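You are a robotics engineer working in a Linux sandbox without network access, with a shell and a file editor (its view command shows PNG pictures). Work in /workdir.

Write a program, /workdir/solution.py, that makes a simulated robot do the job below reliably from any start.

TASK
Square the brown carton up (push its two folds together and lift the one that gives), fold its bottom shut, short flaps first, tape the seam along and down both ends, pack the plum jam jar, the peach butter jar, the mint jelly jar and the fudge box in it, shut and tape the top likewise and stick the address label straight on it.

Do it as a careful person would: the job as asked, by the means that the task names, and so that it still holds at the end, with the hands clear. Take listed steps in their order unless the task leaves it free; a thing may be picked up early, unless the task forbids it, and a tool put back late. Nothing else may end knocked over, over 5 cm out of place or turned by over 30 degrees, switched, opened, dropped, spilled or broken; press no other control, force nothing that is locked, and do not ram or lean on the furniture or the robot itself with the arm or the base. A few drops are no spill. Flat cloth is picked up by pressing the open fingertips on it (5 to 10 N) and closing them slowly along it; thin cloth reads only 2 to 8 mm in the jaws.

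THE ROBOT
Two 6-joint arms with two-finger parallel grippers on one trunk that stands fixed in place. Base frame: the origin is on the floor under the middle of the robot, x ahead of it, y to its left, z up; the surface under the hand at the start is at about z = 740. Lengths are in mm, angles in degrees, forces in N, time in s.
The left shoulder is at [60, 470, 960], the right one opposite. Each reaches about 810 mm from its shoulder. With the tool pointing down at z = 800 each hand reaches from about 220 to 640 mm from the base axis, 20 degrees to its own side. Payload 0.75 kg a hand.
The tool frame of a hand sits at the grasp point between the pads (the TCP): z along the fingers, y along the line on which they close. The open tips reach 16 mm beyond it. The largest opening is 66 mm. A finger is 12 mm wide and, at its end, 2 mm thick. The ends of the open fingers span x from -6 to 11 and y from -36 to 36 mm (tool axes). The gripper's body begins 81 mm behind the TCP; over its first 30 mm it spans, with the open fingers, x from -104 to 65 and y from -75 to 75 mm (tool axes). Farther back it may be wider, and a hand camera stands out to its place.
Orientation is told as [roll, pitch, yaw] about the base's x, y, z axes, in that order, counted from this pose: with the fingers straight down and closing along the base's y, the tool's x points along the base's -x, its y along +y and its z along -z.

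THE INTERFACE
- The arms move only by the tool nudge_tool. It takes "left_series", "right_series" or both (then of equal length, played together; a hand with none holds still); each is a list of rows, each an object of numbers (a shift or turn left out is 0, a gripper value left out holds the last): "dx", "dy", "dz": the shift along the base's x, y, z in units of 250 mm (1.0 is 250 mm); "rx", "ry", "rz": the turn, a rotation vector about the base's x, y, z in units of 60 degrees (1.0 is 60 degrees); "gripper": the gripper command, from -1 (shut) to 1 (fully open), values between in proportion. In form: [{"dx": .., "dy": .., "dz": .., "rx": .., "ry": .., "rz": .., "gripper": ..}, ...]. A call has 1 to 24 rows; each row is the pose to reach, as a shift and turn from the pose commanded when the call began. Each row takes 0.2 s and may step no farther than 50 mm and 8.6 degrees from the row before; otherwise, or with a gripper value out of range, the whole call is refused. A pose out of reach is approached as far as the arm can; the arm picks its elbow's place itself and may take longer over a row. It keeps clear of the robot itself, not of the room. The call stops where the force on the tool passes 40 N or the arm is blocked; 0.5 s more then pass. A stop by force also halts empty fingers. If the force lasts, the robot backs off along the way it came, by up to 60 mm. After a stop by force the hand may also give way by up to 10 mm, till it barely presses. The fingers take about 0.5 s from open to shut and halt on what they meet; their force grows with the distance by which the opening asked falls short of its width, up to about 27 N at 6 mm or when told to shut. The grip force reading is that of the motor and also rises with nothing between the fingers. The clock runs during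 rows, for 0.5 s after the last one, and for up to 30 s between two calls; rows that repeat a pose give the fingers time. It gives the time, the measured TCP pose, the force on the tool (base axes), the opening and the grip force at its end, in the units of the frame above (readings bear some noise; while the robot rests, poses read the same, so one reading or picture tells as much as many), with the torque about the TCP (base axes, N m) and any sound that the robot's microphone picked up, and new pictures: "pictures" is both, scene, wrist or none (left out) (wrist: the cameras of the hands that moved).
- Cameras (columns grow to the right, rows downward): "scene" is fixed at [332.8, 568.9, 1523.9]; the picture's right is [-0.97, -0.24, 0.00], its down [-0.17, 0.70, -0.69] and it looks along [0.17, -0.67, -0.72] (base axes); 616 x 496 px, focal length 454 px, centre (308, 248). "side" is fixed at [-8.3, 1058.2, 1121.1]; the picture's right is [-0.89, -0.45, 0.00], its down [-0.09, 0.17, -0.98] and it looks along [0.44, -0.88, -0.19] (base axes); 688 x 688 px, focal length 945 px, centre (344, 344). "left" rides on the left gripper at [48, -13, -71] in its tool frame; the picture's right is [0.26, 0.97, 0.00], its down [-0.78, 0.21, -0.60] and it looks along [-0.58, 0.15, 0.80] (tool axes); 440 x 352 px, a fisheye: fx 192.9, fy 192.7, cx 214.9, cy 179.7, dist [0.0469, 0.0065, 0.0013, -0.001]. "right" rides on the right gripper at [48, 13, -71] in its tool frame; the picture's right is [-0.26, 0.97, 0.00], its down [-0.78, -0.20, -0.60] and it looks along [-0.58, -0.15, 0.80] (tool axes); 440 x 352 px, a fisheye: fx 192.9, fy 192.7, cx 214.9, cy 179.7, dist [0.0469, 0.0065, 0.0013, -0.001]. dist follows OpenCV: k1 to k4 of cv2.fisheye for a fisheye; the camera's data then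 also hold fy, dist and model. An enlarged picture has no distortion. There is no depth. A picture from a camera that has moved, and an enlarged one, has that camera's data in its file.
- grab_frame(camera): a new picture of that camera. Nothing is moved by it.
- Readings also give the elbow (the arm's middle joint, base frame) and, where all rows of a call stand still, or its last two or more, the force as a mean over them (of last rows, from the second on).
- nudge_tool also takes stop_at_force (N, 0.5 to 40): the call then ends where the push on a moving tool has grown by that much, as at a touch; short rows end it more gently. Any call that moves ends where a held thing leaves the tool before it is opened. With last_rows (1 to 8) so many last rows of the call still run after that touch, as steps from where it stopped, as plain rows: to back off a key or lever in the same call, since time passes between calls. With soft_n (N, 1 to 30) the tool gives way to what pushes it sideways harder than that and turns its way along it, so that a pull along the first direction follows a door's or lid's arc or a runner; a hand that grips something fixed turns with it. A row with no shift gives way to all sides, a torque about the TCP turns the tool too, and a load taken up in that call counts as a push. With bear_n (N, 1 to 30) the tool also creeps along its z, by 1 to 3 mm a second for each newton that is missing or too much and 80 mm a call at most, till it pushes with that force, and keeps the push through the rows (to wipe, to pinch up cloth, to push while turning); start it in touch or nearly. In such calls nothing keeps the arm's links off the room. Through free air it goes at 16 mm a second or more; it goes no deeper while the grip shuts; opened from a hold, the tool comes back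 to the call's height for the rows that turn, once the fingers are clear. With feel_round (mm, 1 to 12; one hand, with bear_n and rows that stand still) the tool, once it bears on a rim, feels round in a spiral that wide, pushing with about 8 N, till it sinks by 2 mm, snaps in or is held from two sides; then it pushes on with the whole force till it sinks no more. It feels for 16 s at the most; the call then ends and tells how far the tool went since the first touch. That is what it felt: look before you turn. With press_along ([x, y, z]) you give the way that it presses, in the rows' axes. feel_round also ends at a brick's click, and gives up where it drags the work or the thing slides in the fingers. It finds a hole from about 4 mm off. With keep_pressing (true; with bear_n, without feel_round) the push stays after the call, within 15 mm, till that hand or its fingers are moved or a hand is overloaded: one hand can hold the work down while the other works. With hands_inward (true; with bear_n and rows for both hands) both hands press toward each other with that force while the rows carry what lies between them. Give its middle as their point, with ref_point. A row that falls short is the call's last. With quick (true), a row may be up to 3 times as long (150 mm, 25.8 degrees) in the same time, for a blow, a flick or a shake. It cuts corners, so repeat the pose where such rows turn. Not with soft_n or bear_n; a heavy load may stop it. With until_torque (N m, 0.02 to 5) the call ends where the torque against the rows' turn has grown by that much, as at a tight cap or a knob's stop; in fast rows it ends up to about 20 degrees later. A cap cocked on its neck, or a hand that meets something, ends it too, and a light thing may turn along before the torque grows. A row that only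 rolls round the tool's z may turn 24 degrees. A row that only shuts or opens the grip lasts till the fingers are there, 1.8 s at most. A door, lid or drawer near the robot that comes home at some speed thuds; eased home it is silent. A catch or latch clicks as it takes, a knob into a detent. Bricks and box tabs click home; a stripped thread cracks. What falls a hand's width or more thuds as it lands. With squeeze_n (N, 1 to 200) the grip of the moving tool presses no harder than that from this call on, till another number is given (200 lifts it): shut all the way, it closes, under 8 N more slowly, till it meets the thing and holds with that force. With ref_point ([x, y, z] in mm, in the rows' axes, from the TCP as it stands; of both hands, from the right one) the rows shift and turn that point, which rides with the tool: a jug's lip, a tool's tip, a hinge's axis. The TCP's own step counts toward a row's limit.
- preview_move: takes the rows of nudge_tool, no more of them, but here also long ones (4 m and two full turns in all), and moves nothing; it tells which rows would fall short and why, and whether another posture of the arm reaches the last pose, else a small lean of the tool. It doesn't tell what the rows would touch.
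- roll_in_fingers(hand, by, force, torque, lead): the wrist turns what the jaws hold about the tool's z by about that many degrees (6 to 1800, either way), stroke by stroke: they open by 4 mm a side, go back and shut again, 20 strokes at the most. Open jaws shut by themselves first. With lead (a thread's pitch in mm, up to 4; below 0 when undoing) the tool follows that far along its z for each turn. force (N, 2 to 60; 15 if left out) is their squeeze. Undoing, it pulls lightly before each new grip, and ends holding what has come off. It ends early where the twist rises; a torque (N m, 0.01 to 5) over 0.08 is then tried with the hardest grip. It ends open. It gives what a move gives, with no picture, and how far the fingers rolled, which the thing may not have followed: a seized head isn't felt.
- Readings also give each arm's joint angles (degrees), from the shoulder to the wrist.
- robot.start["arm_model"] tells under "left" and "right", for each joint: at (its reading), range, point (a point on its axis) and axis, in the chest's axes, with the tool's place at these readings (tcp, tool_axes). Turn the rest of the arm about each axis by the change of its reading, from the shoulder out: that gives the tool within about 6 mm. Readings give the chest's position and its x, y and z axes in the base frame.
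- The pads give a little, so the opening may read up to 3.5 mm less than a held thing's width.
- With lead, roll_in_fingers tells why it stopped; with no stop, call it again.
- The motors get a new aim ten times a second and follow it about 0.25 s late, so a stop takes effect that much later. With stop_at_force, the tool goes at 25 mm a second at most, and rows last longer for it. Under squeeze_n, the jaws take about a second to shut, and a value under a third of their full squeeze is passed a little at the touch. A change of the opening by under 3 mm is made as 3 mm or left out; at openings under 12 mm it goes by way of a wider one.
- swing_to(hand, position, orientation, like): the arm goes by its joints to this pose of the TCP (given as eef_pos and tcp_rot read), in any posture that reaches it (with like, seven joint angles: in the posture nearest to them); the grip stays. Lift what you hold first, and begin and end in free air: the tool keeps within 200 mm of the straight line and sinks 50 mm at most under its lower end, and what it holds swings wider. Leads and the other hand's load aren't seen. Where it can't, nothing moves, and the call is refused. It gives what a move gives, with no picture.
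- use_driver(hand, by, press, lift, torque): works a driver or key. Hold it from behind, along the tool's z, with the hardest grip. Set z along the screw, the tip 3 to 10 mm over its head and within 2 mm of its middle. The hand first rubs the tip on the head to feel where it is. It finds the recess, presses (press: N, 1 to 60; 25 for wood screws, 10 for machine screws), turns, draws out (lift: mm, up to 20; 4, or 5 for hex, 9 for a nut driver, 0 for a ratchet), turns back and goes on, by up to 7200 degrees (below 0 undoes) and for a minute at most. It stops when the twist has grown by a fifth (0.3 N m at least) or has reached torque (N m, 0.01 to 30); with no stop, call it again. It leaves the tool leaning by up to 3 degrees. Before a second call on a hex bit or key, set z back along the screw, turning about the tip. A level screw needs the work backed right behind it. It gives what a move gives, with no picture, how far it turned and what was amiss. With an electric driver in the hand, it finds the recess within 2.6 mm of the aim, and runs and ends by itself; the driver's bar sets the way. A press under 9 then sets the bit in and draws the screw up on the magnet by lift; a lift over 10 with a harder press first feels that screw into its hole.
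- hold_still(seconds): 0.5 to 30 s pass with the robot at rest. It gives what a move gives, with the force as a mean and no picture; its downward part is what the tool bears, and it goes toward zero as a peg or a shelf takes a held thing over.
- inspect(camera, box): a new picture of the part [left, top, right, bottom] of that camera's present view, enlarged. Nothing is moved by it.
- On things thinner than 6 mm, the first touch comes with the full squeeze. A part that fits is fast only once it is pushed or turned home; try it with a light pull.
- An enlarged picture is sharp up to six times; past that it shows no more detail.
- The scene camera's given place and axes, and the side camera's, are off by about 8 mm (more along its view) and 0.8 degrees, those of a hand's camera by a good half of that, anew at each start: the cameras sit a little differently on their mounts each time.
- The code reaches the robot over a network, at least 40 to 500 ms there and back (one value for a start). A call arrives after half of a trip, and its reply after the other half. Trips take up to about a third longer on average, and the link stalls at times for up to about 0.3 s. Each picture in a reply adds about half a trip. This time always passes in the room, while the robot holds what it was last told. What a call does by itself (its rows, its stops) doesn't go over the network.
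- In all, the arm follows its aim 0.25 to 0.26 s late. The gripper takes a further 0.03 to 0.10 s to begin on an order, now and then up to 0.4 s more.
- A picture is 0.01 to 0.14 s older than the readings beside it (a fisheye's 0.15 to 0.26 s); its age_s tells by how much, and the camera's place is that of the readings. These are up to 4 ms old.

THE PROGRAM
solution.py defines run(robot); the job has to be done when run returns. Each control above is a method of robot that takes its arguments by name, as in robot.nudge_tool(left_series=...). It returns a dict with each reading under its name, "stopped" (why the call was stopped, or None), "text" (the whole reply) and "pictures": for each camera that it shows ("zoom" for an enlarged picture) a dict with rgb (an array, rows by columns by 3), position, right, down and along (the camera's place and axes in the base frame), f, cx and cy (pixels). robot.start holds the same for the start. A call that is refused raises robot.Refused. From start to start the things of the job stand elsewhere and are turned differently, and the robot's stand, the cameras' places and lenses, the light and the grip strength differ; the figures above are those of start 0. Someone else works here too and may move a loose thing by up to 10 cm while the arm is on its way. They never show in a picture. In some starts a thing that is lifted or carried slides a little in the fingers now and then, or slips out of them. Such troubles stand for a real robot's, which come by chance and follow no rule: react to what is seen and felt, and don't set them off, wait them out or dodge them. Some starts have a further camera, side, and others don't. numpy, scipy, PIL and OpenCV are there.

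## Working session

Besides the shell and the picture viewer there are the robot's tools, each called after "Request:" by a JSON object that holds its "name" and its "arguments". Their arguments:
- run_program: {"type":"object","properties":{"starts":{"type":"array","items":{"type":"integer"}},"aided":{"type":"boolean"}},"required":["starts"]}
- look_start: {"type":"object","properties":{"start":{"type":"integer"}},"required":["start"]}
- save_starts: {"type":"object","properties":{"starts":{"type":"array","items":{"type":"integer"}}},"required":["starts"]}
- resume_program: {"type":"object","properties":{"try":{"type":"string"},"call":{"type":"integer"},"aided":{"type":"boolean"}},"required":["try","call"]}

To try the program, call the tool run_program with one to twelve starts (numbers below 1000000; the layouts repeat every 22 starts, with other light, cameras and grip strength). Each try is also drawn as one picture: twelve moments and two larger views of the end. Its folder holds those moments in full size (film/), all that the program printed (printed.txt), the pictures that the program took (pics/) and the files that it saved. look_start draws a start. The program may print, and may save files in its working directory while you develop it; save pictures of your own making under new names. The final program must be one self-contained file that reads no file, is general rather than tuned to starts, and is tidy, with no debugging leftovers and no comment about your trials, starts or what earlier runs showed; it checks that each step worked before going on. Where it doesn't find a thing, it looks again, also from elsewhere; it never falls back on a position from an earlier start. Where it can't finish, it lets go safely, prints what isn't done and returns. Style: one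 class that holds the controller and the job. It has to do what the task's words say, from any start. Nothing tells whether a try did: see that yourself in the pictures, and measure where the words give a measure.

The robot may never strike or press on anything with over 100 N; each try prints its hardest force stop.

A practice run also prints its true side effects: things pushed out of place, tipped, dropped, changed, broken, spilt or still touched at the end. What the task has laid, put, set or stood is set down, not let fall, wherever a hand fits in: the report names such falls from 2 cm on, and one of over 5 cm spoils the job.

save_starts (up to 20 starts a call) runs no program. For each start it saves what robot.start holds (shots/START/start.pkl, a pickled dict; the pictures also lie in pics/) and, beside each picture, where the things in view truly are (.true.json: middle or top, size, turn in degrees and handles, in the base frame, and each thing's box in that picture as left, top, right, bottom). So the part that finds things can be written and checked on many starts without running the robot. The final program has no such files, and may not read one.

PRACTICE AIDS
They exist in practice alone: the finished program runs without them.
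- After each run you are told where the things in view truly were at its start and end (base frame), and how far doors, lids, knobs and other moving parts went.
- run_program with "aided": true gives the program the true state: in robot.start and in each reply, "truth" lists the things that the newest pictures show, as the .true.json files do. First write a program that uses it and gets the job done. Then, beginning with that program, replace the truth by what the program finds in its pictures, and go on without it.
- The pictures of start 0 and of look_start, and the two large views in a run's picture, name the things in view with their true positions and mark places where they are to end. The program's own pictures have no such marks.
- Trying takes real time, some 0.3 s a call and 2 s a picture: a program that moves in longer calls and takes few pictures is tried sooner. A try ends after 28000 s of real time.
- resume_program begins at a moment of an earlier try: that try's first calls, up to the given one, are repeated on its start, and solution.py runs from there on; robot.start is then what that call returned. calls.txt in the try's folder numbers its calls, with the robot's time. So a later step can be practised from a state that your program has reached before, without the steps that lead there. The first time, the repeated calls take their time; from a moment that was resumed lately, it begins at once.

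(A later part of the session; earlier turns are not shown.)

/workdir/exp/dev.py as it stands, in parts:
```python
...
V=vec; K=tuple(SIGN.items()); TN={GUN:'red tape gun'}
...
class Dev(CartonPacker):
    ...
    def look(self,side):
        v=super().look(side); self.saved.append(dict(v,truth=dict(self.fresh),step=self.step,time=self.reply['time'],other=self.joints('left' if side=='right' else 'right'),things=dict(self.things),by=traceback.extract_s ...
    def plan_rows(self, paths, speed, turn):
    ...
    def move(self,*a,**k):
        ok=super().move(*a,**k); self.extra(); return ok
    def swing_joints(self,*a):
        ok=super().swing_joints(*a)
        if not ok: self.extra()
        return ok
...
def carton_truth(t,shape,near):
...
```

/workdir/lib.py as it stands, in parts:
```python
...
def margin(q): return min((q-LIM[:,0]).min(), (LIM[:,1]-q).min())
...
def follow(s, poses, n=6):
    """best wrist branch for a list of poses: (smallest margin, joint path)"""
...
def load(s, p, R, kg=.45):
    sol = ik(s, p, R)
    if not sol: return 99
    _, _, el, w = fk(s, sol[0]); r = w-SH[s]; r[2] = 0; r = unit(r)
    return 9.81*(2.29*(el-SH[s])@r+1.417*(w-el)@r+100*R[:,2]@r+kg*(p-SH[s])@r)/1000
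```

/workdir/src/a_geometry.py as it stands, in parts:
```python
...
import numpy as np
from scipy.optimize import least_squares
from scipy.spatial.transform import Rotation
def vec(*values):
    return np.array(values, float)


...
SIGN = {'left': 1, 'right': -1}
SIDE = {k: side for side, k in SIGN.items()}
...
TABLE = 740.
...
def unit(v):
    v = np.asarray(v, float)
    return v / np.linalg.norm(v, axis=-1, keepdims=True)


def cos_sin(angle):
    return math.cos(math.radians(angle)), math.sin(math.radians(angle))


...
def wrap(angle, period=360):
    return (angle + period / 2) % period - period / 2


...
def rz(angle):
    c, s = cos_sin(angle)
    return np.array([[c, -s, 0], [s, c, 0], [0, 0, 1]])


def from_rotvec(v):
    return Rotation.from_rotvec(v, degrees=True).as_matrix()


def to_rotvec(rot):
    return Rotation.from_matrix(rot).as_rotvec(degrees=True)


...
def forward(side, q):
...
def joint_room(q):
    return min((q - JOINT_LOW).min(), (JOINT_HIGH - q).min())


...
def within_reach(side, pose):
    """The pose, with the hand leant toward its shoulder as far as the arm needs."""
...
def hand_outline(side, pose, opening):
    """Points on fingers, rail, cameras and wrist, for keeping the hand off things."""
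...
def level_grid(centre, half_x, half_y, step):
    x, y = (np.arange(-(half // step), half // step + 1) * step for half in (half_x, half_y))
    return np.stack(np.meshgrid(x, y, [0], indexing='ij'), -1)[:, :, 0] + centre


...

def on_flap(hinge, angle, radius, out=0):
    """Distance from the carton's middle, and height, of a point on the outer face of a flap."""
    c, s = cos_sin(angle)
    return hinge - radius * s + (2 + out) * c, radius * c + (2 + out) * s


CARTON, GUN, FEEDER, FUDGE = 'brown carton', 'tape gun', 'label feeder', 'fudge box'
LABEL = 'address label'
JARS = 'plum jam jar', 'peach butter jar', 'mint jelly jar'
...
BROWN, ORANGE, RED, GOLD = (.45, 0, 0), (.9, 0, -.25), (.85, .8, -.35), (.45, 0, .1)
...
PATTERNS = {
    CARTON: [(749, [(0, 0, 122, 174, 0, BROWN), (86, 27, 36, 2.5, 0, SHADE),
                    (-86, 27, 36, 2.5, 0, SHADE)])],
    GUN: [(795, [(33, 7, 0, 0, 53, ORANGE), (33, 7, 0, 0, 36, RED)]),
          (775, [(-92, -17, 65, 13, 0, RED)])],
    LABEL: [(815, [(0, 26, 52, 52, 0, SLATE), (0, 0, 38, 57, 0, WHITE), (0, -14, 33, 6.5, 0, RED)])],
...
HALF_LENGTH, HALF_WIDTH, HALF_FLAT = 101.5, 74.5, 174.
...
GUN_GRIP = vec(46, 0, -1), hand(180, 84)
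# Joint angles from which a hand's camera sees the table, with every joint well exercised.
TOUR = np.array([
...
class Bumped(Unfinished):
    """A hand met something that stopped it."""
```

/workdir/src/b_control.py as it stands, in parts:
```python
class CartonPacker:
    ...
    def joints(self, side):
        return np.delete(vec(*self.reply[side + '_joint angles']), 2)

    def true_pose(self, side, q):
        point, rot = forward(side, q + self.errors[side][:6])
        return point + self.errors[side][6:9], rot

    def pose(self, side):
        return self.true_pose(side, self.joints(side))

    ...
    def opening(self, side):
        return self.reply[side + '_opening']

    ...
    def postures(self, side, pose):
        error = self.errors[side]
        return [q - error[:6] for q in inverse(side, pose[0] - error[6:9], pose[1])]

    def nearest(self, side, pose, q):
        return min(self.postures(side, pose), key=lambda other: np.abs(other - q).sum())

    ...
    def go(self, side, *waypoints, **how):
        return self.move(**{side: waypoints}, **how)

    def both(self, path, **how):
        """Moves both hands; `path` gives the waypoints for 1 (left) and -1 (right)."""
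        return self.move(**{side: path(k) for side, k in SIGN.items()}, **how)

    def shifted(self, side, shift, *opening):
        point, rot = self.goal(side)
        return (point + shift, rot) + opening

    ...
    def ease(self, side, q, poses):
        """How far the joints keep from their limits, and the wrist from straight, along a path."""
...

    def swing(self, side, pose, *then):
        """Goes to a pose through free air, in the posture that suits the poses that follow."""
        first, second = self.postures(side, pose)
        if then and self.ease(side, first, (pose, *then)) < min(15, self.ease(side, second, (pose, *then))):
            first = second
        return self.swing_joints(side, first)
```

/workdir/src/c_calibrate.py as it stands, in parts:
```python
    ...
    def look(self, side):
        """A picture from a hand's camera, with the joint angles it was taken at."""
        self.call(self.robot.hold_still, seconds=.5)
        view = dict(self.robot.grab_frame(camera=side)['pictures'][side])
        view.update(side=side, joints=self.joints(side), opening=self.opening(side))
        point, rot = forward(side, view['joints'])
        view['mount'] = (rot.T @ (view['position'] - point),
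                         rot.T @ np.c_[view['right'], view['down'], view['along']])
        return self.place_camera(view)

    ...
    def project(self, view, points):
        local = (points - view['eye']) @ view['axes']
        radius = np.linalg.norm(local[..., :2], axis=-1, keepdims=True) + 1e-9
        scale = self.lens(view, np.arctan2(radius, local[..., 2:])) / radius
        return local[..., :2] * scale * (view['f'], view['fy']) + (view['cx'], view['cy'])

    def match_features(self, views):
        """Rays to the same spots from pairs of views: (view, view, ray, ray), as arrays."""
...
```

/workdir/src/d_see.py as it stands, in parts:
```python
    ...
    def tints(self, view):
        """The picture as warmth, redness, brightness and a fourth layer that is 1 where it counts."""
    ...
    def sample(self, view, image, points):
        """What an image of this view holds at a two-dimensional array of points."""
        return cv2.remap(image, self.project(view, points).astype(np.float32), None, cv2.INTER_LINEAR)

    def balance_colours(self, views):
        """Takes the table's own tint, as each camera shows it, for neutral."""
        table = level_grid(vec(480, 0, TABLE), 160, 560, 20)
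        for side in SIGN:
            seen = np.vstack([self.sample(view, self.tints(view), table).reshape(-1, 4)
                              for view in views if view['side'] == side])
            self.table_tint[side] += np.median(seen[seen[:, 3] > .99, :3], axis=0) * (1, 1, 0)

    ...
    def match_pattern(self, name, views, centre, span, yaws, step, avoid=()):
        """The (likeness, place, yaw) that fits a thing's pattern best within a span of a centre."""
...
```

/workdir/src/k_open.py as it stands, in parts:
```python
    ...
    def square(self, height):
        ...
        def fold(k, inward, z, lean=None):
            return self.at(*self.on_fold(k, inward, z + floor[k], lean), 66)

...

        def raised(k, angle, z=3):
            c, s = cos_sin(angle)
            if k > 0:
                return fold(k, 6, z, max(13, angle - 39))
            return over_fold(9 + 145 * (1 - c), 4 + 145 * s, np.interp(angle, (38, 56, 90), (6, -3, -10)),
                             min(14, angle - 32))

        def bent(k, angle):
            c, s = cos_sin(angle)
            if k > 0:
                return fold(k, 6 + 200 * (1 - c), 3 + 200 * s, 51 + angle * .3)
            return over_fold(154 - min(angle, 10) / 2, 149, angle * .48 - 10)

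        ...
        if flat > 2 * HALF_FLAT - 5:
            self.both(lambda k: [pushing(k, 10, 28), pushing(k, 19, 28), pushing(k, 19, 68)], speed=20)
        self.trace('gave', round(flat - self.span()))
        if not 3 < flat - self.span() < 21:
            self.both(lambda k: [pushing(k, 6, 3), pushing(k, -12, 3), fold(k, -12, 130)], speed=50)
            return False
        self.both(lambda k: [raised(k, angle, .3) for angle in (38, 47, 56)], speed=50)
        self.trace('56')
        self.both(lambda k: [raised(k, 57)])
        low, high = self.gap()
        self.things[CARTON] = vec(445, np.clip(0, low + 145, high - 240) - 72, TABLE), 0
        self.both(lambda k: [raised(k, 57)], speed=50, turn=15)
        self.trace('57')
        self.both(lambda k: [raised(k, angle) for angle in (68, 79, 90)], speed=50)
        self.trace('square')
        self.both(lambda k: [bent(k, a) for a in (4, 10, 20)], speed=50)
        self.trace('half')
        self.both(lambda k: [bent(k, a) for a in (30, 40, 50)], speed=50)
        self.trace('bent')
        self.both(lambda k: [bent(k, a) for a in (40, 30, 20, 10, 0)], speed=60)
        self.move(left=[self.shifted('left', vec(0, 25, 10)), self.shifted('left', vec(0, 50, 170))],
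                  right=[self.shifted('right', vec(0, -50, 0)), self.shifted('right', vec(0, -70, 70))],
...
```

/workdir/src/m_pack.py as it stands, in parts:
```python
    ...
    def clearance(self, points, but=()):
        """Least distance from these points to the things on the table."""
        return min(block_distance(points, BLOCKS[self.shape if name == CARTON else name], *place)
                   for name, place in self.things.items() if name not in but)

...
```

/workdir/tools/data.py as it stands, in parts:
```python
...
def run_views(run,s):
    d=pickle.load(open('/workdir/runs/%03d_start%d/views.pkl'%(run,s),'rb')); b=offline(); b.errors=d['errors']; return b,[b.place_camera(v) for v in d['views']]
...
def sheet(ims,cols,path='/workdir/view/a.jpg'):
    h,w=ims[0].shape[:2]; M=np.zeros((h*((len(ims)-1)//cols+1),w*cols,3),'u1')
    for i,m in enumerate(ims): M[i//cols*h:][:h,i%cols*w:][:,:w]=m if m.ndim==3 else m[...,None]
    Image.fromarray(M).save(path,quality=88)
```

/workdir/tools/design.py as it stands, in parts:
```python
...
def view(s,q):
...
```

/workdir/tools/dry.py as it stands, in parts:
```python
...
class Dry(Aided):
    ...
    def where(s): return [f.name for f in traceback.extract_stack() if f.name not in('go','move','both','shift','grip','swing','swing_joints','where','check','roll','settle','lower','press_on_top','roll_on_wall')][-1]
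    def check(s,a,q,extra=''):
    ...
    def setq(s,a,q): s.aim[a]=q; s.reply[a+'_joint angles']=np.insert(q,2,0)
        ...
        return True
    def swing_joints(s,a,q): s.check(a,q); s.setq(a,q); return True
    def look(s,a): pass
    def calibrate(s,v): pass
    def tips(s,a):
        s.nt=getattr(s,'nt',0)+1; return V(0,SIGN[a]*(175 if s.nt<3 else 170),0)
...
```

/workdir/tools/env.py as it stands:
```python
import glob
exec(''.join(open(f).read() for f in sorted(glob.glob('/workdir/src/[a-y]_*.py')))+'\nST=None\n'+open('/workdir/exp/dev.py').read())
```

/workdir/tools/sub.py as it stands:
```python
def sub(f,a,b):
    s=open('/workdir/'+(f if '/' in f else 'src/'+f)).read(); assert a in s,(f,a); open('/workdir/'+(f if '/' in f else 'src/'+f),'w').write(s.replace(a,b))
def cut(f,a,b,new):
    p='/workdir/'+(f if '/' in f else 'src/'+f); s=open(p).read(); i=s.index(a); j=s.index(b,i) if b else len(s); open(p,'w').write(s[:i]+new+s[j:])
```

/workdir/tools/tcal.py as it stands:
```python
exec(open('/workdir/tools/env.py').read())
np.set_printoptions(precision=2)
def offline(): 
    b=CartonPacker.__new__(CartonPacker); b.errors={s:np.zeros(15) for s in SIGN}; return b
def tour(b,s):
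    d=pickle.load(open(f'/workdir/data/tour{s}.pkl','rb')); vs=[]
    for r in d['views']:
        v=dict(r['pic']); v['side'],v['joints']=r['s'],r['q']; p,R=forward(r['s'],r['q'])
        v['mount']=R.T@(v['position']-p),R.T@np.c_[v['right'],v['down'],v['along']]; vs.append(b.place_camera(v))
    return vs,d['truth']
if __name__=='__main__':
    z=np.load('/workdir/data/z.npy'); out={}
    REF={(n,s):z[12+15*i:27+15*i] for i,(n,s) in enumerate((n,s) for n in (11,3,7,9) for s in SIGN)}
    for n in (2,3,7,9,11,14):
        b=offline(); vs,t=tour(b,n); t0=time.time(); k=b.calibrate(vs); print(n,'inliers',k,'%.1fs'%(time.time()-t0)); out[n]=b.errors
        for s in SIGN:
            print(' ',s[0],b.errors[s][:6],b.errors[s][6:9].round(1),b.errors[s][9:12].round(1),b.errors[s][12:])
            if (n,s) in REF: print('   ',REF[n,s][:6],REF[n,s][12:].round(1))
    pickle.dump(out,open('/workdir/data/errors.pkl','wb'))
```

```bash
cd /workdir; python3 - <<'E'
exec(open('/workdir/tools/sub.py').read())
cut('b_control.py',"    def swing(self, side, pose, *then):",None,'''    def sweeps_clear(self, side, a, b):
        """Whether the hand keeps off the things on the table while its joints go from a to b."""
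        rooms = [self.clearance(hand_outline(side, self.true_pose(side, a + (b - a) * t), 66))
                 for t in np.linspace(0, 1, 15)]
        return min(rooms) > min(35, rooms[0] - 2, rooms[-1] - 2)

    def swing(self, side, pose, *then):
        """Goes to a pose through free air, in the posture that suits the poses that follow."""
        end, other = self.postures(side, pose)
        if then and self.ease(side, end, (pose, *then)) < min(15, self.ease(side, other, (pose, *then))):
            end = other
        away = vec(0, SIGN[side] * 40, 50)
        for out, back in sorted(itertools.product(range(4), repeat=2), key=sum):
            leave = within_reach(side, self.shifted(side, away * out))
            arrive = within_reach(side, (pose[0] + away * back, pose[1]))
            q = self.nearest(side, arrive, end) if back else end
            if joint_room(q) < -2 and back or not self.sweeps_clear(
                    side, self.nearest(side, leave, self.aim[side]), q):
                continue
            if out:
                self.go(side, leave)
            try:
                self.swing_joints(side, q)
            except self.robot.Refused:
                continue
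            if back:
                self.go(side, pose[:2])
            return
        raise Bumped(f'the {side} arm found no free way')
''')
sub('k_open.py',"""        self.both(lambda k: [raised(k, 57)])
""","""        self.both(lambda k: [raised(k, 62)])
""")
sub('k_open.py',"[raised(k, 57)], speed=50, turn=15)","[raised(k, 62)], speed=50, turn=15)")
sub('k_open.py',"def raised(k, angle, z=3):","def raised(k, angle, z=8):")
sub('k_open.py',"return fold(k, 6, z, max(13, angle - 39))","return fold(k, 6 + z * c / s, z, max(13, angle - 39))")
sub('k_open.py',"for angle in (68, 79, 90)]","for angle in (71, 80, 90)]")
sub('k_open.py',"3 + 200 * s, 51","6 + 200 * s, 51")
sub('tools/dry.py',"    def swing_joints(s,a,q): s.check(a,q); s.setq(a,q); return True","    def swing_joints(s,a,q): s.check(a,q); s.setq(a,q); return True\n    def go(s,a,*w,**k):\n        if traceback.extract_stack()[-2].name=='swing': s.notes.append('via:'+s.where()[:9])\n        return s.move(**{a:w},**k)")
sub('c_calibrate.py',"        view.update(side=side, joints=self.joints(side), opening=self.opening(side))","        view.update(side=side, joints=self.joints(side), opening=self.opening(side),\n                    other=self.joints(SIDE[-SIGN[side]]))")
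sub('exp/dev.py',"other=self.joints('left' if side=='right' else 'right'),","")
E
(python3 tools/dry.py 0 3 5 7 10 11 > /tmp/d1 & python3 tools/dry.py 12 14 15 18 19 > /tmp/d2; wait); cat /tmp/d1 /tmp/d2 | sed 's/widen_gap[^;]*; let_go[^;]*;//' | cut -c1-330
cat > /tmp/p1.py <<'E'
exec(open('/workdir/tools/env.py').read()); exec(open('/workdir/tools/data.py').read())
ims=[]
for s,shape,side in ((0,'flat','left'),(3,'tube','left'),(9,'tube','right'),(11,'standing','left'),(12,'inverted','right'),(7,'lying','left'),(14,'open','right'),(7,'shut','left')):
    b,vs=run_views(79,s); b.table_tint={s:np.zeros(3) for s in SIGN}; b.balance_colours(vs[:26])
    v=[v for v in vs if v.get('shape')==shape and v['side']==side][0]; t=b.tints(v)
    ims+=[v['rgb'],np.clip(np.dstack([t[...,1],t[...,0],t[...,0]])*400+40,0,255)*t[...,3:]]
sheet(ims,4)
E
python3 /tmp/p1.py
```

```text
0 gap 415  via:shut_bott; via:shut_bott; via:tip_over; via:tip_over; via:tip_over; via:watch; via:come_to; awkward peac; via:shut_top
3 gap 527 via:shut_bott; via:shut_bott; via:tip_over; via:tip_over; via:tip_over; via:watch; via:shut_top; take_label/l:platform; take_label/l:base; stick_label/l:base
5 gap 518 via:shut_bott; via:shut_bott; shut_bottom/l:base; via:watch; via:tip_over; via:tip_over; via:tip_over; via:watch; via:shut_top
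7 gap 518 via:shut_bott; via:shut_bott; via:tip_over; via:tip_over; via:tip_over; via:watch; via:shut_top
10 gap 517 via:shut_bott; via:shut_bott; via:tip_over; via:tip_over; via:tip_over; via:watch; awkward mint; put_in/r:limit5; via:shut_top
11 gap 422  via:shut_bott; via:shut_bott; via:tip_over; via:tip_over; via:tip_over; via:watch; turnbox; via:shut_top; take_label/l:base; stick_label/l:base; stick_label/l:hit label L1356
12 gap 543 awkward plum; via:shut_bott; via:shut_bott; via:tip_over; via:tip_over; via:tip_over; via:watch; awkward peac; awkward mint; via:shut_top
14 gap 427  line_up_flat/l:hit label L730; via:shut_bott; via:shut_bott; via:tip_over; via:tip_over; via:tip_over; via:watch; via:shut_top; take_label/l:base; take_label/l:platform; stick_label/l:base; stick_label/l:hit label L1356
15 gap 526 via:shut_bott; via:shut_bott; via:tip_over; via:tip_over; via:tip_over; via:watch; via:come_to; awkward peac; via:shut_top; take_label/l:platform; take_label/l:base; stick_label/l:base; stick_label/l:hit label L1356
18 gap 462 via:shut_bott; via:shut_bott; via:tip_over; tip_over/l:limit1; via:tip_over; via:tip_over; via:watch; via:come_to; via:shut_top; tape_seam/l:hit label L1286
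19 gap 493 via:shut_bott; via:shut_bott; via:tip_over; via:tip_over; via:tip_over; via:watch; turnbox; via:shut_top
```

View /workdir/view/a.jpg

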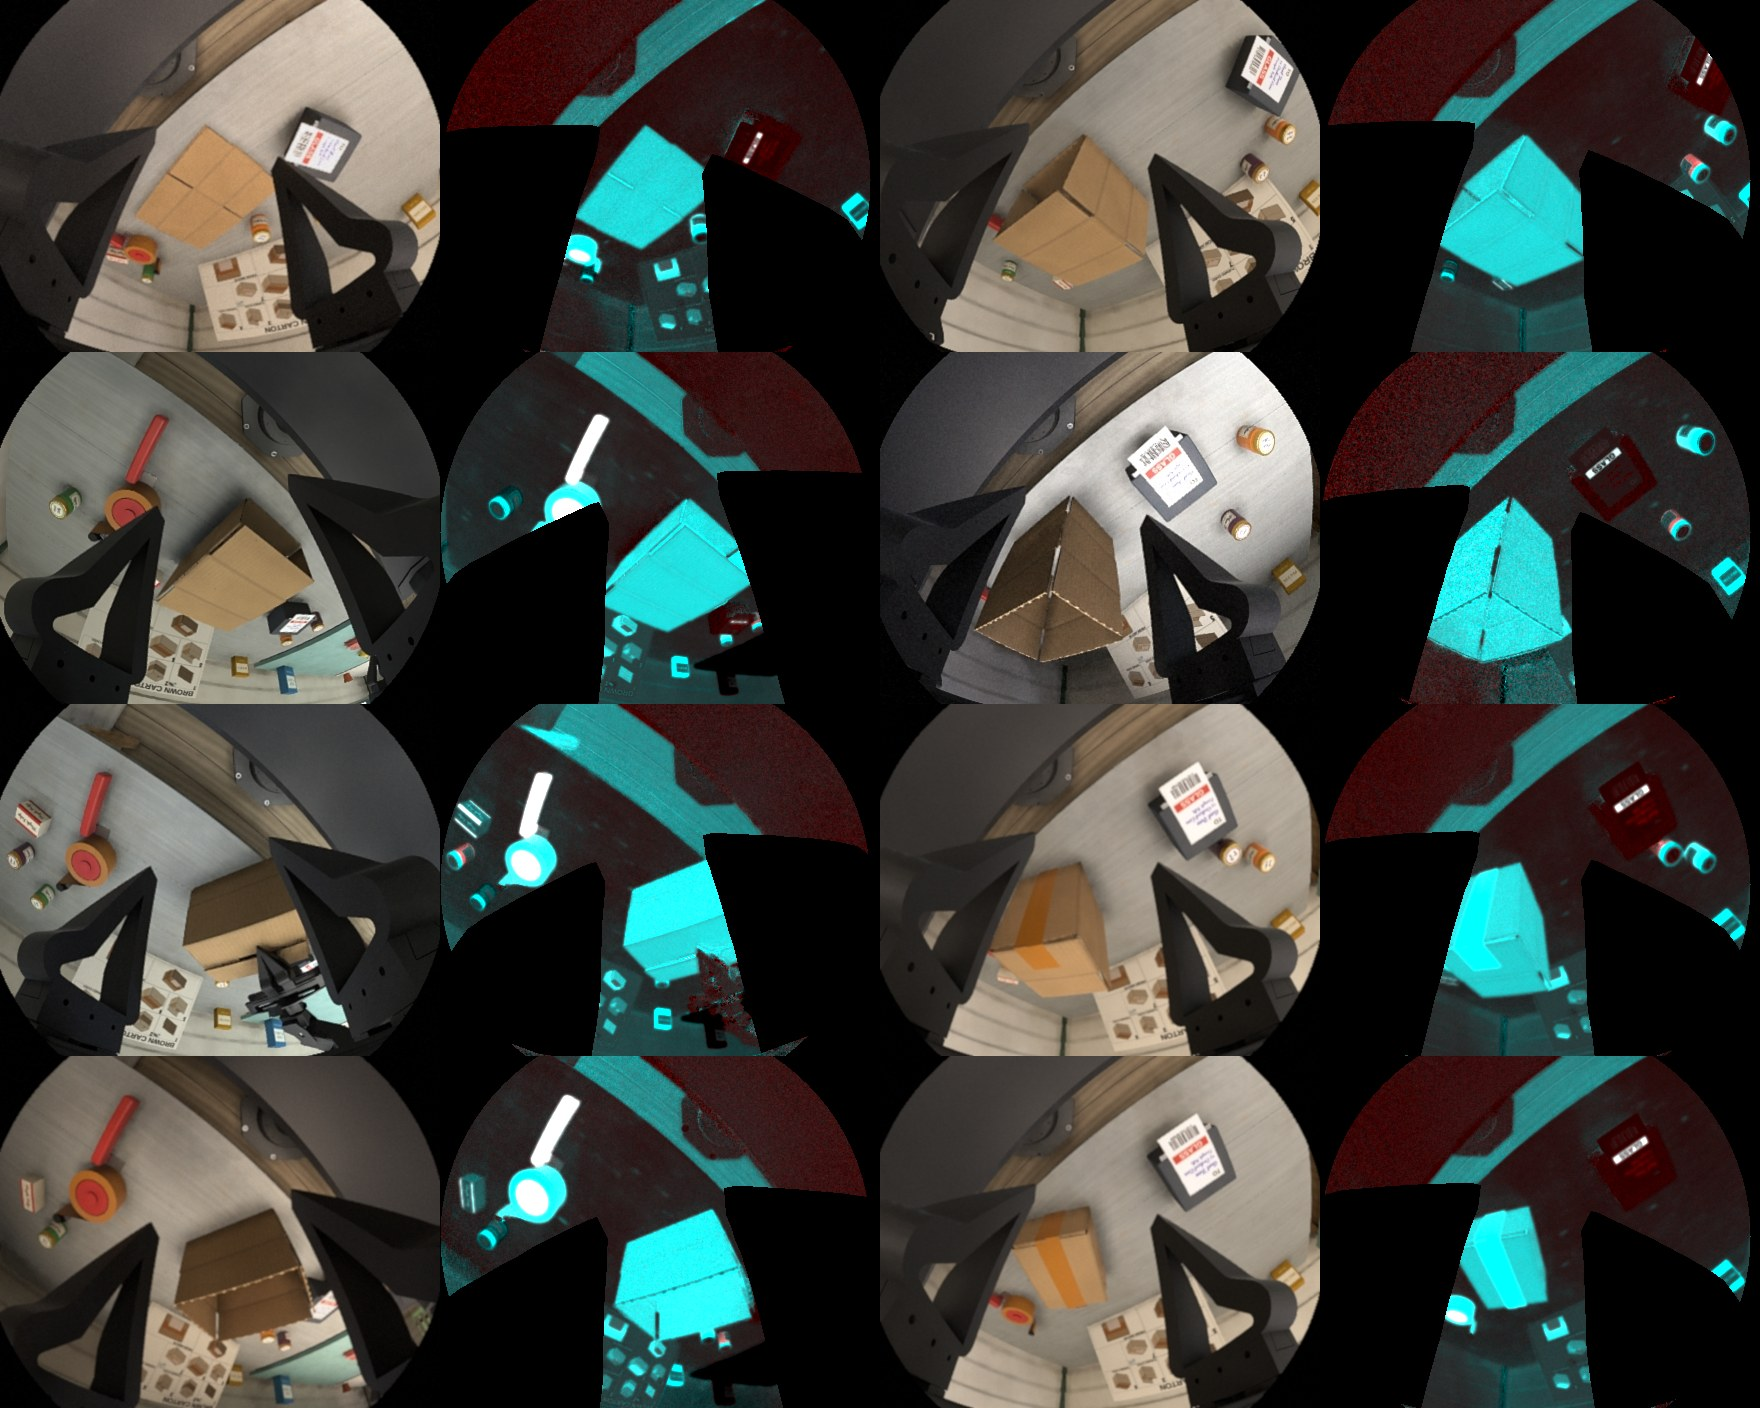

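```bash
cd /workdir; cat > src/e_fit.py <<'E'

    def evidence(self, view, colour):
        """Per pixel: 1 where it has the colour, -1 where it has not, 0 where a hand hides it."""
        warmth, redness, _, seen = np.moveaxis(self.tints(view), 2, 0)
        red = np.clip((redness - .45) / .15, -1, 1)
        warm = np.clip((warmth - .55 * colour[0]) / .12, -1, 1)
        side = SIDE[-SIGN[view['side']]]
        other = hand_outline(side, self.true_pose(side, view['other']), 30)
        hidden = np.zeros_like(seen)
        if ((other - view['eye']) @ view['axes'][:, 2]).min() > 30:
            cv2.fillConvexPoly(hidden, cv2.convexHull(self.project(view, other).astype(np.int32)), 1)
        found = red if colour == RED else np.minimum(warm, -red)
        return seen * np.maximum(found, hidden - 1)

    def outline_score(self, views, solids, margin):
        """A function that tells how well the outlines of (colour, corners) solids fit the views.

        The views are resampled as plain cameras that frame the given solids with a margin.
        """
        frames, colours = [], sorted({colour for colour, _ in solids})
        for view in views:
            rays = np.vstack([corners for _, corners in solids]) - view['eye']
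            along = unit(unit(rays).mean(0))
            right = unit(np.cross(view['axes'][:, 1], along))
            axes = np.c_[right, np.cross(along, right), along]
            focal = 160 / min(np.abs(rays @ axes[:, :2] / (rays @ axes[:, 2:])).max() + margin, 1.7)
            grid = view['eye'] + level_grid(Z * focal, 160, 160, 1).swapaxes(0, 1) @ axes.T
            layers = [self.sample(view, self.evidence(view, colour), grid) for colour in colours]
            for layer in layers:
                known = np.abs(layer)
                layer -= .6 * known * cv2.blur(layer, (21, 21)) / (cv2.blur(known, (21, 21)) + 1e-3)
            frames.append((view['eye'], axes, focal, layers))

        def score(solids):
            total = area = 0
            for eye, axes, focal, layers in frames:
                canvas = np.zeros((321, 321), np.uint8)
                for colour, corners in solids:
                    local = (corners - eye) @ axes
                    pixels = 16 * (local[:, :2] * focal / np.maximum(local[:, 2:], 5) + 160)
                    cv2.fillConvexPoly(canvas, cv2.convexHull(pixels.astype(np.int32)),
                                       colours.index(colour) + 1, shift=4)
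                for i, layer in enumerate(layers):
                    covered = layer[canvas == i + 1]
                    total, area = total + covered.sum(), area + np.abs(covered).sum()
            return total, total / (area + 1)
        return score

    @staticmethod
    def best_fit(score, start, steps):
        for scale in (1, .3):
            simplex = start + np.vstack([0 * steps, np.diag(steps * scale)])
            start = minimize(lambda x: -score(x), start, method='Nelder-Mead', options={
                'initial_simplex': simplex, 'xatol': .15, 'fatol': math.inf, 'maxfev': 500}).x
        return start

    def fit_carton(self, views, shapes):
        """The (shape, centre, yaw, angle) that fits best, and how purely brown its outline is."""
        centre, yaw = self.things[CARTON]
        score = self.outline_score(views, carton_solids('standing', *centre[:2], yaw, 0), .25)
        fits = []
        for shape in shapes:
            def fit(x):
                return score(carton_solids(shape, *x))[0]
            tried = [vec(centre[0] + x, centre[1] + y, yaw + turn, angle)
                     for x, y, turn, angle in itertools.product(
                         (0, -55, 55), (0, -55, 55), range(-60, 91, 30), BENDS.get(shape, [0]))]
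            for start in sorted(tried, key=fit)[-2:]:
                x = self.best_fit(fit, start, vec(20, 20, 12, 10))
                fits.append((*score(carton_solids(shape, *x)), shape, x))
        _, purity, shape, x = max(fits, key=lambda fit: fit[0])
        return shape, vec(*x[:2], RIMS[shape]), yaw + wrap(x[2] - yaw, 180), x[3], purity

    def fit_gun(self, view):
        """How the hand holds the gun, and how purely the gun's colours fill its outline."""
        point, rot = self.true_pose('right', view['joints'])

        def grip(x):
            return x[:3], from_rotvec(x[3:]) @ GUN_GRIP[1]

        def solids(x):
            place, turn = grip(x)
            return [(colour, point + (corners - place) @ turn @ rot.T) for colour, corners in GUN_SOLIDS]

        def fit(x):
            return score(solids(x))[0] - 15 * (x[1]**2 + x[3]**2)

        start = np.r_[self.gun_grip[0], to_rotvec(self.gun_grip[1] @ GUN_GRIP[1].T)]
        score = self.outline_score([view], solids(start), .1)
        tried = [start + (u, 0, 0, 0, pivot, 0) for u in (-12, 0, 8) for pivot in range(-24, 25, 8)]
        x = self.best_fit(fit, max(tried, key=fit), vec(5, 2, 4, 2, 5, 4))
        return grip(x), score(solids(x))[1]
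E
python3 - <<'E'
exec(open('/workdir/tools/sub.py').read())
sub('a_geometry.py',"import least_squares","import least_squares, minimize")
sub('a_geometry.py',"# Joint angles from which","""GUN_SOLIDS = [(RED, cuboid(65, 10, -15, 15)), (ORANGE, cylinder(125, 25, 54, -25, 25)),
              (RED, cylinder(125, 25, 38, 26, 26))]
# For each state of the carton: the height of its walls' top, and likely values of its one angle.
RIMS = {'flat': TABLE, 'tube': TABLE, 'standing': 911, 'inverted': 911, 'lying': 946,
        'open': 840, 'shut': 840}
BENDS = {'tube': (25, 55, 85), 'inverted': (50, 90), 'shut': (50, 90)}
# Joint angles from which""")
sub('a_geometry.py',"def on_flap(",'''def cuboid(half_x, half_y, low, high):
    return np.array(list(itertools.product((-half_x, half_x), (-half_y, half_y), (low, high))), float)


def cylinder(x, y, radius, low, high):
    return np.array([vec(x, y, z) + rz(a) @ X * radius for a in range(0, 360, 12) for z in (low, high)])


def carton_solids(shape, x, y, yaw, angle):
    """The carton as convex solids; the angle is that of a tube's sides, or of the long flaps."""
    if shape == 'flat':
        parts = [cuboid(122, HALF_FLAT, 0, 7)]
    elif shape == 'tube':
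        c, s = cos_sin(angle)
        ring = [(102, 1), (102 - 149 * c, 2 + 149 * s), (-102 - 149 * c, 2 + 149 * s), (-102, 1)]
        parts = [np.array([(end, *corner) for corner in pair for end in (-122, 122)])
                 for pair in zip(ring, ring[1:] + ring[:1])]
    elif shape == 'lying':
        parts = [cuboid(86, 76, 0, 206)]
    else:
        rim = RIMS[shape] - TABLE
        parts = [cuboid(103, 76, 0, rim + 71 * (shape == 'open'))]
        out, z = on_flap(HALF_WIDTH, angle, 74)
        parts += [np.array([(end, k * side, up) for end in (-100, 100)
                            for side, up in ((76, rim), (out, rim + z))]) for k in (1, -1)]
    return [(BROWN, corners @ rz(yaw).T + (x, y, TABLE)) for corners in parts]


def on_flap(''')
E
cat > /tmp/p2.py <<'E'
exec(open('/workdir/tools/env.py').read()); exec(open('/workdir/tools/data.py').read())
import time
rng=np.random.default_rng(0); R={}
for run,s in [(int(a.split('_')[0]),int(a.split('_')[1])) for a in sys.argv[1:]]:
    b,vs=run_views(run,s); b.table_tint={s:np.zeros(3) for s in SIGN}; b.balance_colours(vs[:26]); G={}
    for v in vs:
        if 'all' in v: G.setdefault(id(v['all']),[]).append(v)
    for g in G.values():
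        sh=g[0]['shape']; t=g[0]['all']; c,a=carton_truth(t,sh,g[0]['things'][CARTON][1])
        b.things={CARTON:(c+V(*rng.normal(0,20,2),0),a+rng.normal(0,10))}; t0=time.time()
        shape,p,yaw,ang,pur=b.fit_carton(g,[sh]); w=[x['now'] if 'left' in m or 'right' in m else 180-x['now'] for m,x in t.items() if m.endswith('wall')]
        R.setdefault(sh+str(len(g)),[]).append((*(rz(-a)@(p-c))[:2],yaw-a,ang-(np.mean(w) if sh=='tube' else 0),pur,time.time()-t0,s))
pickle.dump(R,open('/tmp/R%s.pkl'%sys.argv[1],'wb'))
E
cat > /tmp/p2r.py <<'E'
import pickle,glob,numpy as np
np.set_printoptions(precision=1,suppress=True,linewidth=170); R={}
for f in glob.glob('/tmp/R*_*.pkl'):
    for k,v in pickle.load(open(f,'rb')).items(): R.setdefault(k,[]).extend(v)
for k,v in R.items():
    v=np.array(v); print(k,len(v),'med',np.median(v[:,:4],0),'min',v[:,:4].min(0),'max',v[:,:4].max(0),'pur %.2f'%v[:,4].min(),'t%.1f'%v[:,5].mean(),'bad',v[np.abs(v[:,:3]).max(1)>6,6])
E
export OMP_NUM_THREADS=1; (python3 /tmp/p2.py 79_0 79_3 79_5 79_7 & python3 /tmp/p2.py 79_9 79_11 79_12 79_14; wait); python3 /tmp/p2r.py
```

```text
flat2 25 med [ 2.3 -1.2  0.1  6.5] min [ -4.   -7.2  -1.1 -27.8] max [ 8.5  7.4  1.8 31.4] pur 0.88 t0.1 bad [ 9. 12. 14.  5.  5.  7.]
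tube2 7 med [-0.3  1.5  1.1 -0.7] min [-18.  -24.9  -0.3  -3.9] max [ 8.2  7.4 90.5  2.9] pur 0.70 t0.1 bad [11. 12.  5.  7.]
standing2 14 med [ 0.5  2.3 -0.4  5. ] min [ -4.4  -3.8 -78.9  -0.1] max [11.6 31.3 92.4  8.3] pur 0.79 t0.1 bad [11. 12. 14. 14.  5.  5.  7.]
standing1 7 med [ 1.4  3.9 -1.4  4.9] min [-10.3  -2.4  -2.6   0.1] max [ 3.6  5.2 -0.7  8. ] pur 0.93 t0.0 bad [ 9. 12.]
inverted1 7 med [-0.3  5.2 -0.6 98.8] min [-9.9 -0.6 -1.6 87.7] max [  3.4  11.4   1.6 108.4] pur 0.59 t0.1 bad [ 9. 11. 12.  3.]
inverted2 7 med [-5.2  1.  -0.8 86. ] min [-18.5 -17.5  -2.3  47.2] max [ 5.8  4.2 86.1 92.4] pur 0.65 t0.1 bad [12. 14.  3.  7.]
lying2 7 med [ 0.2  2.  -0.2 16.1] min [-4.8 -5.4 -2.7 -3.8] max [ 3.8  4.9  0.4 65.5] pur 0.67 t0.1 bad []
open2 10 med [-2.2 -4.3  0.5 12.3] min [ -4.9  -7.   -1.9 -17. ] max [ 0.5  0.3  1.8 17.5] pur 0.77 t0.1 bad [7. 7. 7. 7.]
shut1 2 med [-1.1  0.1  0.2 94. ] min [-2.2 -2.  -0.3 93.3] max [-0.   2.3  0.8 94.7] pur 0.93 t0.1 bad []
shut2 2 med [-1.6 -3.9  0.7 88.1] min [-1.9 -6.4 -0.6 87.9] max [-1.2 -1.4  2.  88.3] pur 0.87 t0.1 bad [7.]
```

```bash
cd /workdir; cat >> tools/data.py <<'E'
def draw(b,v,solids,col,im=None):
    im=v['rgb'].copy() if im is None else im
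    for _,c in solids:
        n=len(c); prs=[(i,j) for i in range(n) for j in range(i) if (n==8 and bin(i^j).count('1')==1) or (n==4 and i^j!=3) or (n>8 and i-j==2)]
        for i,j in prs: cv2.polylines(im,[(b.project(v,np.linspace(c[i],c[j],9))*16).astype(np.int32)],False,col,1,cv2.LINE_AA,4)
    return im
def load(run,s):
    b,vs=run_views(run,s); b.table_tint={s:np.zeros(3) for s in SIGN}; b.balance_colours(vs[:26]); return b,vs
E
cat > /tmp/p3.py <<'E'
exec(open('/workdir/tools/env.py').read()); exec(open('/workdir/tools/data.py').read())
ims=[]
for s,sh in ((7,'standing'),(12,'inverted'),(5,'flat'),(14,'standing')):
    b,vs=load(79,s); G={}
    for v in vs:
        if v.get('shape')==sh: G.setdefault(id(v['all']),[]).append(v)
    g=[g for g in G.values() if len(g)==2][0]
    c,a=carton_truth(g[0]['all'],sh,g[0]['things'][CARTON][1]); b.things={CARTON:(c,a)}
    shape,p,yaw,ang,pur=b.fit_carton(g,[sh]); print(s,sh,c,a,p,yaw,ang,pur)
    for v in g: ims.append(draw(b,v,carton_solids(sh,*p[:2],yaw,ang),(255,0,255),draw(b,v,carton_solids(sh,*c[:2],a,90*(sh=='inverted')),(0,255,0))))
sheet(ims,4)
E
python3 /tmp/p3.py
```

```text
7 standing [395.5   1.  911. ] -90.0 [396.41  -3.43 911.  ] -90.41109629597186 6.848976353867316 0.88404953
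12 inverted [403.49  -7.48 911.  ] -25.0 [396.7  -1.1 911. ] -25.301265143397345 86.45679776426547 0.8964962
5 flat [465. 110. 740.] 0.0 [474.1 109.6 740. ] 0.006350191029468988 4.873266025065887 0.9219128
14 standing [398.5   2.  911. ] -90.0 [402.96  -4.19 911.  ] -90.50047061898618 7.500113205474333 0.85625374
```

View /workdir/view/a.jpg

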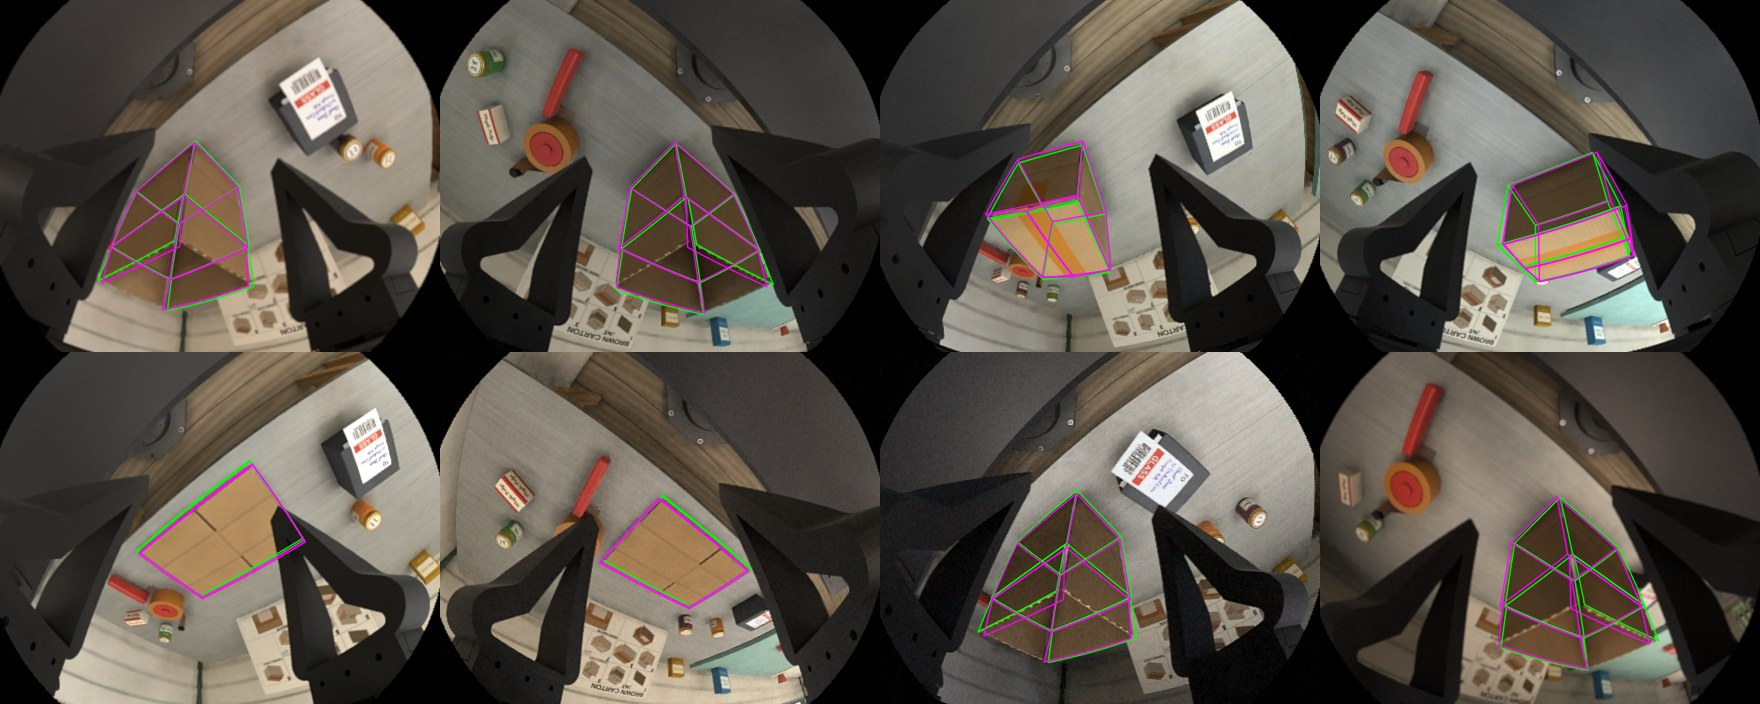

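```bash
cd /workdir; cat > /tmp/c1.py <<'E'
exec(open('/workdir/tools/env.py').read())
A=[]
for n in range(40):
    s=pickle.load(open('/workdir/shots/%d/start.pkl'%n,'rb')); r=list(V(*s['chest position']))+[to_rotvec(np.array(s['chest axes'])).max()]
    for a in SIGN:
        q=np.delete(V(*s[a+'_joint angles']),2); r+=list(forward(a,q)[0]-s[a+'_eef_pos'])
    v=s['pictures']['left']; r+=[v['f'],v['cx'],v['cy']]
    A.append(r)
A=np.array(A); print(A.mean(0)); print(A.std(0).round(2).tolist())
for s in (0,3,5,7,9,11,12,14):
    e=pickle.load(open('/workdir/runs/079_start%d/views.pkl'%s,'rb'))['errors']; print(s,e['left'],e['right'],sep='\n  ' if 0 else ' ')
E
python3 /tmp/c1.py | sed 's/  */ /g'; cat tools/tcal.py | head -20 | cut -c1-200; python3 - <<'E'
import pickle
d=pickle.load(open('/workdir/runs/079_start5/views.pkl','rb'))['views'][3]; print(d.keys()); print(d['truth'].get('plum jam jar') or list(d['truth'].values())[0])
E
```

```text
[ 0. 0. 960. 0. -0.1 0.1 0.1 -0.1 -0. 0.1 192.9 214.9 179.7]
[0.09, 0.1, 0.09, 0.0, 0.22, 0.23, 0.25, 0.27, 0.2, 0.28, 0.0, 0.0, 0.0]
0 [-0.7 -0.3 -0. 2.3 -0.7 1.7 -0.2 2.1 -2.6 -0.2 -0.7 -3. -0.3 0.2 -0. ] [-1.7 -0.3 0.3 4.8 0.4 2.4 0.2 -2.1 2.6 0.9 4.5 -7.4 0. -0.2 0. ]
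3 [ 0. 0.7 -0.7 -0.7 1. -2.5 -0.4 1.1 -0.9 -1.8 2.8 -1. -0.4 -0.1 0. ] [-1.6 0.5 -0.3 5. 0.4 5.5 0.4 -1.1 0.9 2.6 0.8 -3.1 0.2 0.1 0.1]
5 [-0. -0.1 -0.4 0.9 -1.4 -0.6 -0. 0.8 0.8 -2.7 2.3 1.6 -0.6 -0.1 -0. ] [-0.1 -0.1 -0.5 -0.3 -0.2 0.6 0. -0.8 -0.8 -0.2 0.6 2.3 0.3 0. 0. ]
7 [-0.7 -0. 0. 3.2 -0.4 0.5 0.5 -0.3 0.4 1. 0.1 -2.2 -0.1 -0. -0. ] [ 1.2 0.1 0.1 -4.6 0.5 -1.8 -0.5 0.3 -0.4 -3. 3. -0.1 -0.1 0.3 -0. ]
9 [ 0.3 0.3 -0.5 -2.3 3.1 -6.2 -0.1 0.7 -1.2 -0.4 5.9 4.6 -0. 0. 0. ] [ 0. -0.1 0.1 1.8 -0.6 0.1 0.1 -0.7 1.2 -3.2 -4.7 1.9 -0. -0.3 0. ]
11 [ 0.3 0.1 -0.4 -1. -0.1 1.4 0.1 1.2 -1. 5. 5. -3. 0.1 0.1 -0. ] [ 0.7 0. 0.3 -1.4 -2.2 1. -0.1 -1.2 1. 1.9 0.8 -2. 0.2 -0.2 0. ]
12 [-0.3 0.4 0.3 -2.5 3. -1.8 0.2 -0.4 1. -0.6 2.6 -1.3 -0.4 -0.2 0. ] [ 0.7 -0. 0.2 1.2 -1.1 0.2 -0.2 0.4 -1. 2.8 3.3 -4.2 -0.4 0.1 -0. ]
14 [ 0.9 -0.2 -0.1 -0.9 -0.7 2.7 -0.3 0.8 -1.3 -3. 2. 0.2 -0.1 -0.3 -0. ] [-0.2 0.2 -0.2 -0.7 1.7 2.8 0.3 -0.8 1.3 -1.4 -2.7 10.8 0.4 0.1 0. ]
exec(open('/workdir/tools/env.py').read())
np.set_printoptions(precision=2)
def offline(): 
    b=CartonPacker.__new__(CartonPacker); b.errors={s:np.zeros(15) for s in SIGN}; return b
def tour(b,s):
    d=pickle.load(open(f'/workdir/data/tour{s}.pkl','rb')); vs=[]
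    for r in d['views']:
        v=dict(r['pic']); v['side'],v['joints']=r['s'],r['q']; p,R=forward(r['s'],r['q'])
        v['mount']=R.T@(v['position']-p),R.T@np.c_[v['right'],v['down'],v['along']]; vs.append(b.place_camera(v))
    return vs,d['truth']
if __name__=='__main__':
    z=np.load('/workdir/data/z.npy'); out={}
    REF={(n,s):z[12+15*i:27+15*i] for i,(n,s) in enumerate((n,s) for n in (11,3,7,9) for s in SIGN)}
    for n in (2,3,7,9,11,14):
        b=offline(); vs,t=tour(b,n); t0=time.time(); k=b.calibrate(vs); print(n,'inliers',k,'%.1fs'%(time.time()-t0)); out[n]=b.errors
        for s in SIGN:
            print(' ',s[0],b.errors[s][:6],b.errors[s][6:9].round(1),b.errors[s][9:12].round(1),b.errors[s][12:])
            if (n,s) in REF: print('   ',REF[n,s][:6],REF[n,s][12:].round(1))
    pickle.dump(out,open('/workdir/data/errors.pkl','wb'))
dict_keys(['position', 'right', 'down', 'along', 'f', 'cx', 'cy', 'fy', 'dist', 'model', 'age_s', 'rgb', 'side', 'joints', 'opening', 'mount', 'eye', 'axes', 'truth', 'step', 'time', 'other', 'things', 'by'])
{'name': 'plum jam jar', 'centre': [648.0, 325.0, 773.0], 'size': [52.0, 52.0, 66.0], 'yaw': -102.0, 'tilt': 0, 'foot_top_z': [740.0, 806.0]}
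```

```bash
cd /workdir; cat > /tmp/c2.py <<'E'
exec(open('/workdir/tools/env.py').read()); exec(open('/workdir/tools/data.py').read())
D={}
for run,s in [(79,s) for s in (0,3,5,7,9,11,12,14)]+[(77,2)]:
    b,vs=load(run,s); vs=vs[:26]; t=dict(shot_truth(s)); [t.update(v['truth']) for v in vs]; obs=[]
    for i,v in enumerate(vs):
        for n in JARS+(LABEL,FUDGE):
            c=V(*t[n]['centre'][:2],PATTERNS[n][0][0]); d=v['eye']-c
            if np.linalg.norm(d)>480 or d[2]<.55*np.linalg.norm(d) or b.sample(v,b.tints(v),level_grid(c,40,40,10))[...,3].min()<.99: continue
            f,p,y=b.match_pattern(n,[v],c,(14,14),[t[n]['yaw']+90*(n==LABEL)*0],1)
            if f>.55: obs.append((i,b.rays(v,b.project(v,V(*p[:2],c[2]))),c,n))
    m=b.match_features(vs); D[s]=([{k:v[k] for k in('side','joints','mount','f')} for v in vs],m,obs,b.errors)
    E=np.array([v['eye'] for v in vs]); A=np.array([v['axes'] for v in vs]); a=np.einsum('nij,nj->ni',A[m[0]],m[2]); c=np.einsum('nij,nj->ni',A[m[1]],m[3]); B=E[m[1]]-E[m[0]]; n=np.cross(a,c)
    P=E[m[0]]+a*((np.cross(B,c)*n).sum(1)/(n*n).sum(1))[:,None]; ok=np.abs((B*unit(n)).sum(1))<2.5
    print(s,len(obs),'m',len(ok),ok.sum(),'cross',(ok&((m[0]<13)!=(m[1]<13))).sum(),np.histogram(P[ok,2],[0,700,728,734,738,742,746,752,760,830,2000])[0])
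pickle.dump(D,open('/workdir/data/cal.pkl','wb'))
E
python3 /tmp/c2.py
```

```text
0 12 m 12440 7888 cross 3271 [  15   17   33   26   42   72  245  212 3230 3921]
3 14 m 11016 6723 cross 2433 [  14   35   39   38   57  119  199  272 2411 3455]
5 7 m 12560 7611 cross 2970 [  20   23   12    7   29   48  153  265 3268 3718]
7 16 m 13941 9097 cross 3653 [   6   22   16   23   31   52  137  188 3154 5330]
9 19 m 12864 8065 cross 2991 [   4   25    9   13   16   40  131  240 3390 4140]
11 11 m 11021 7030 cross 2816 [  12   10    7   16   23   33  130  206 2285 4230]
12 12 m 13412 8304 cross 3645 [  29   19   23   21   25   49  139  288 3454 4201]
14 16 m 10429 6676 cross 1968 [   9   16   13   18   20   39  105  206 3128 3032]
2 9 m 12079 7430 cross 2928 [  14   26   24   28   35   42  187  189 2875 3955]
```

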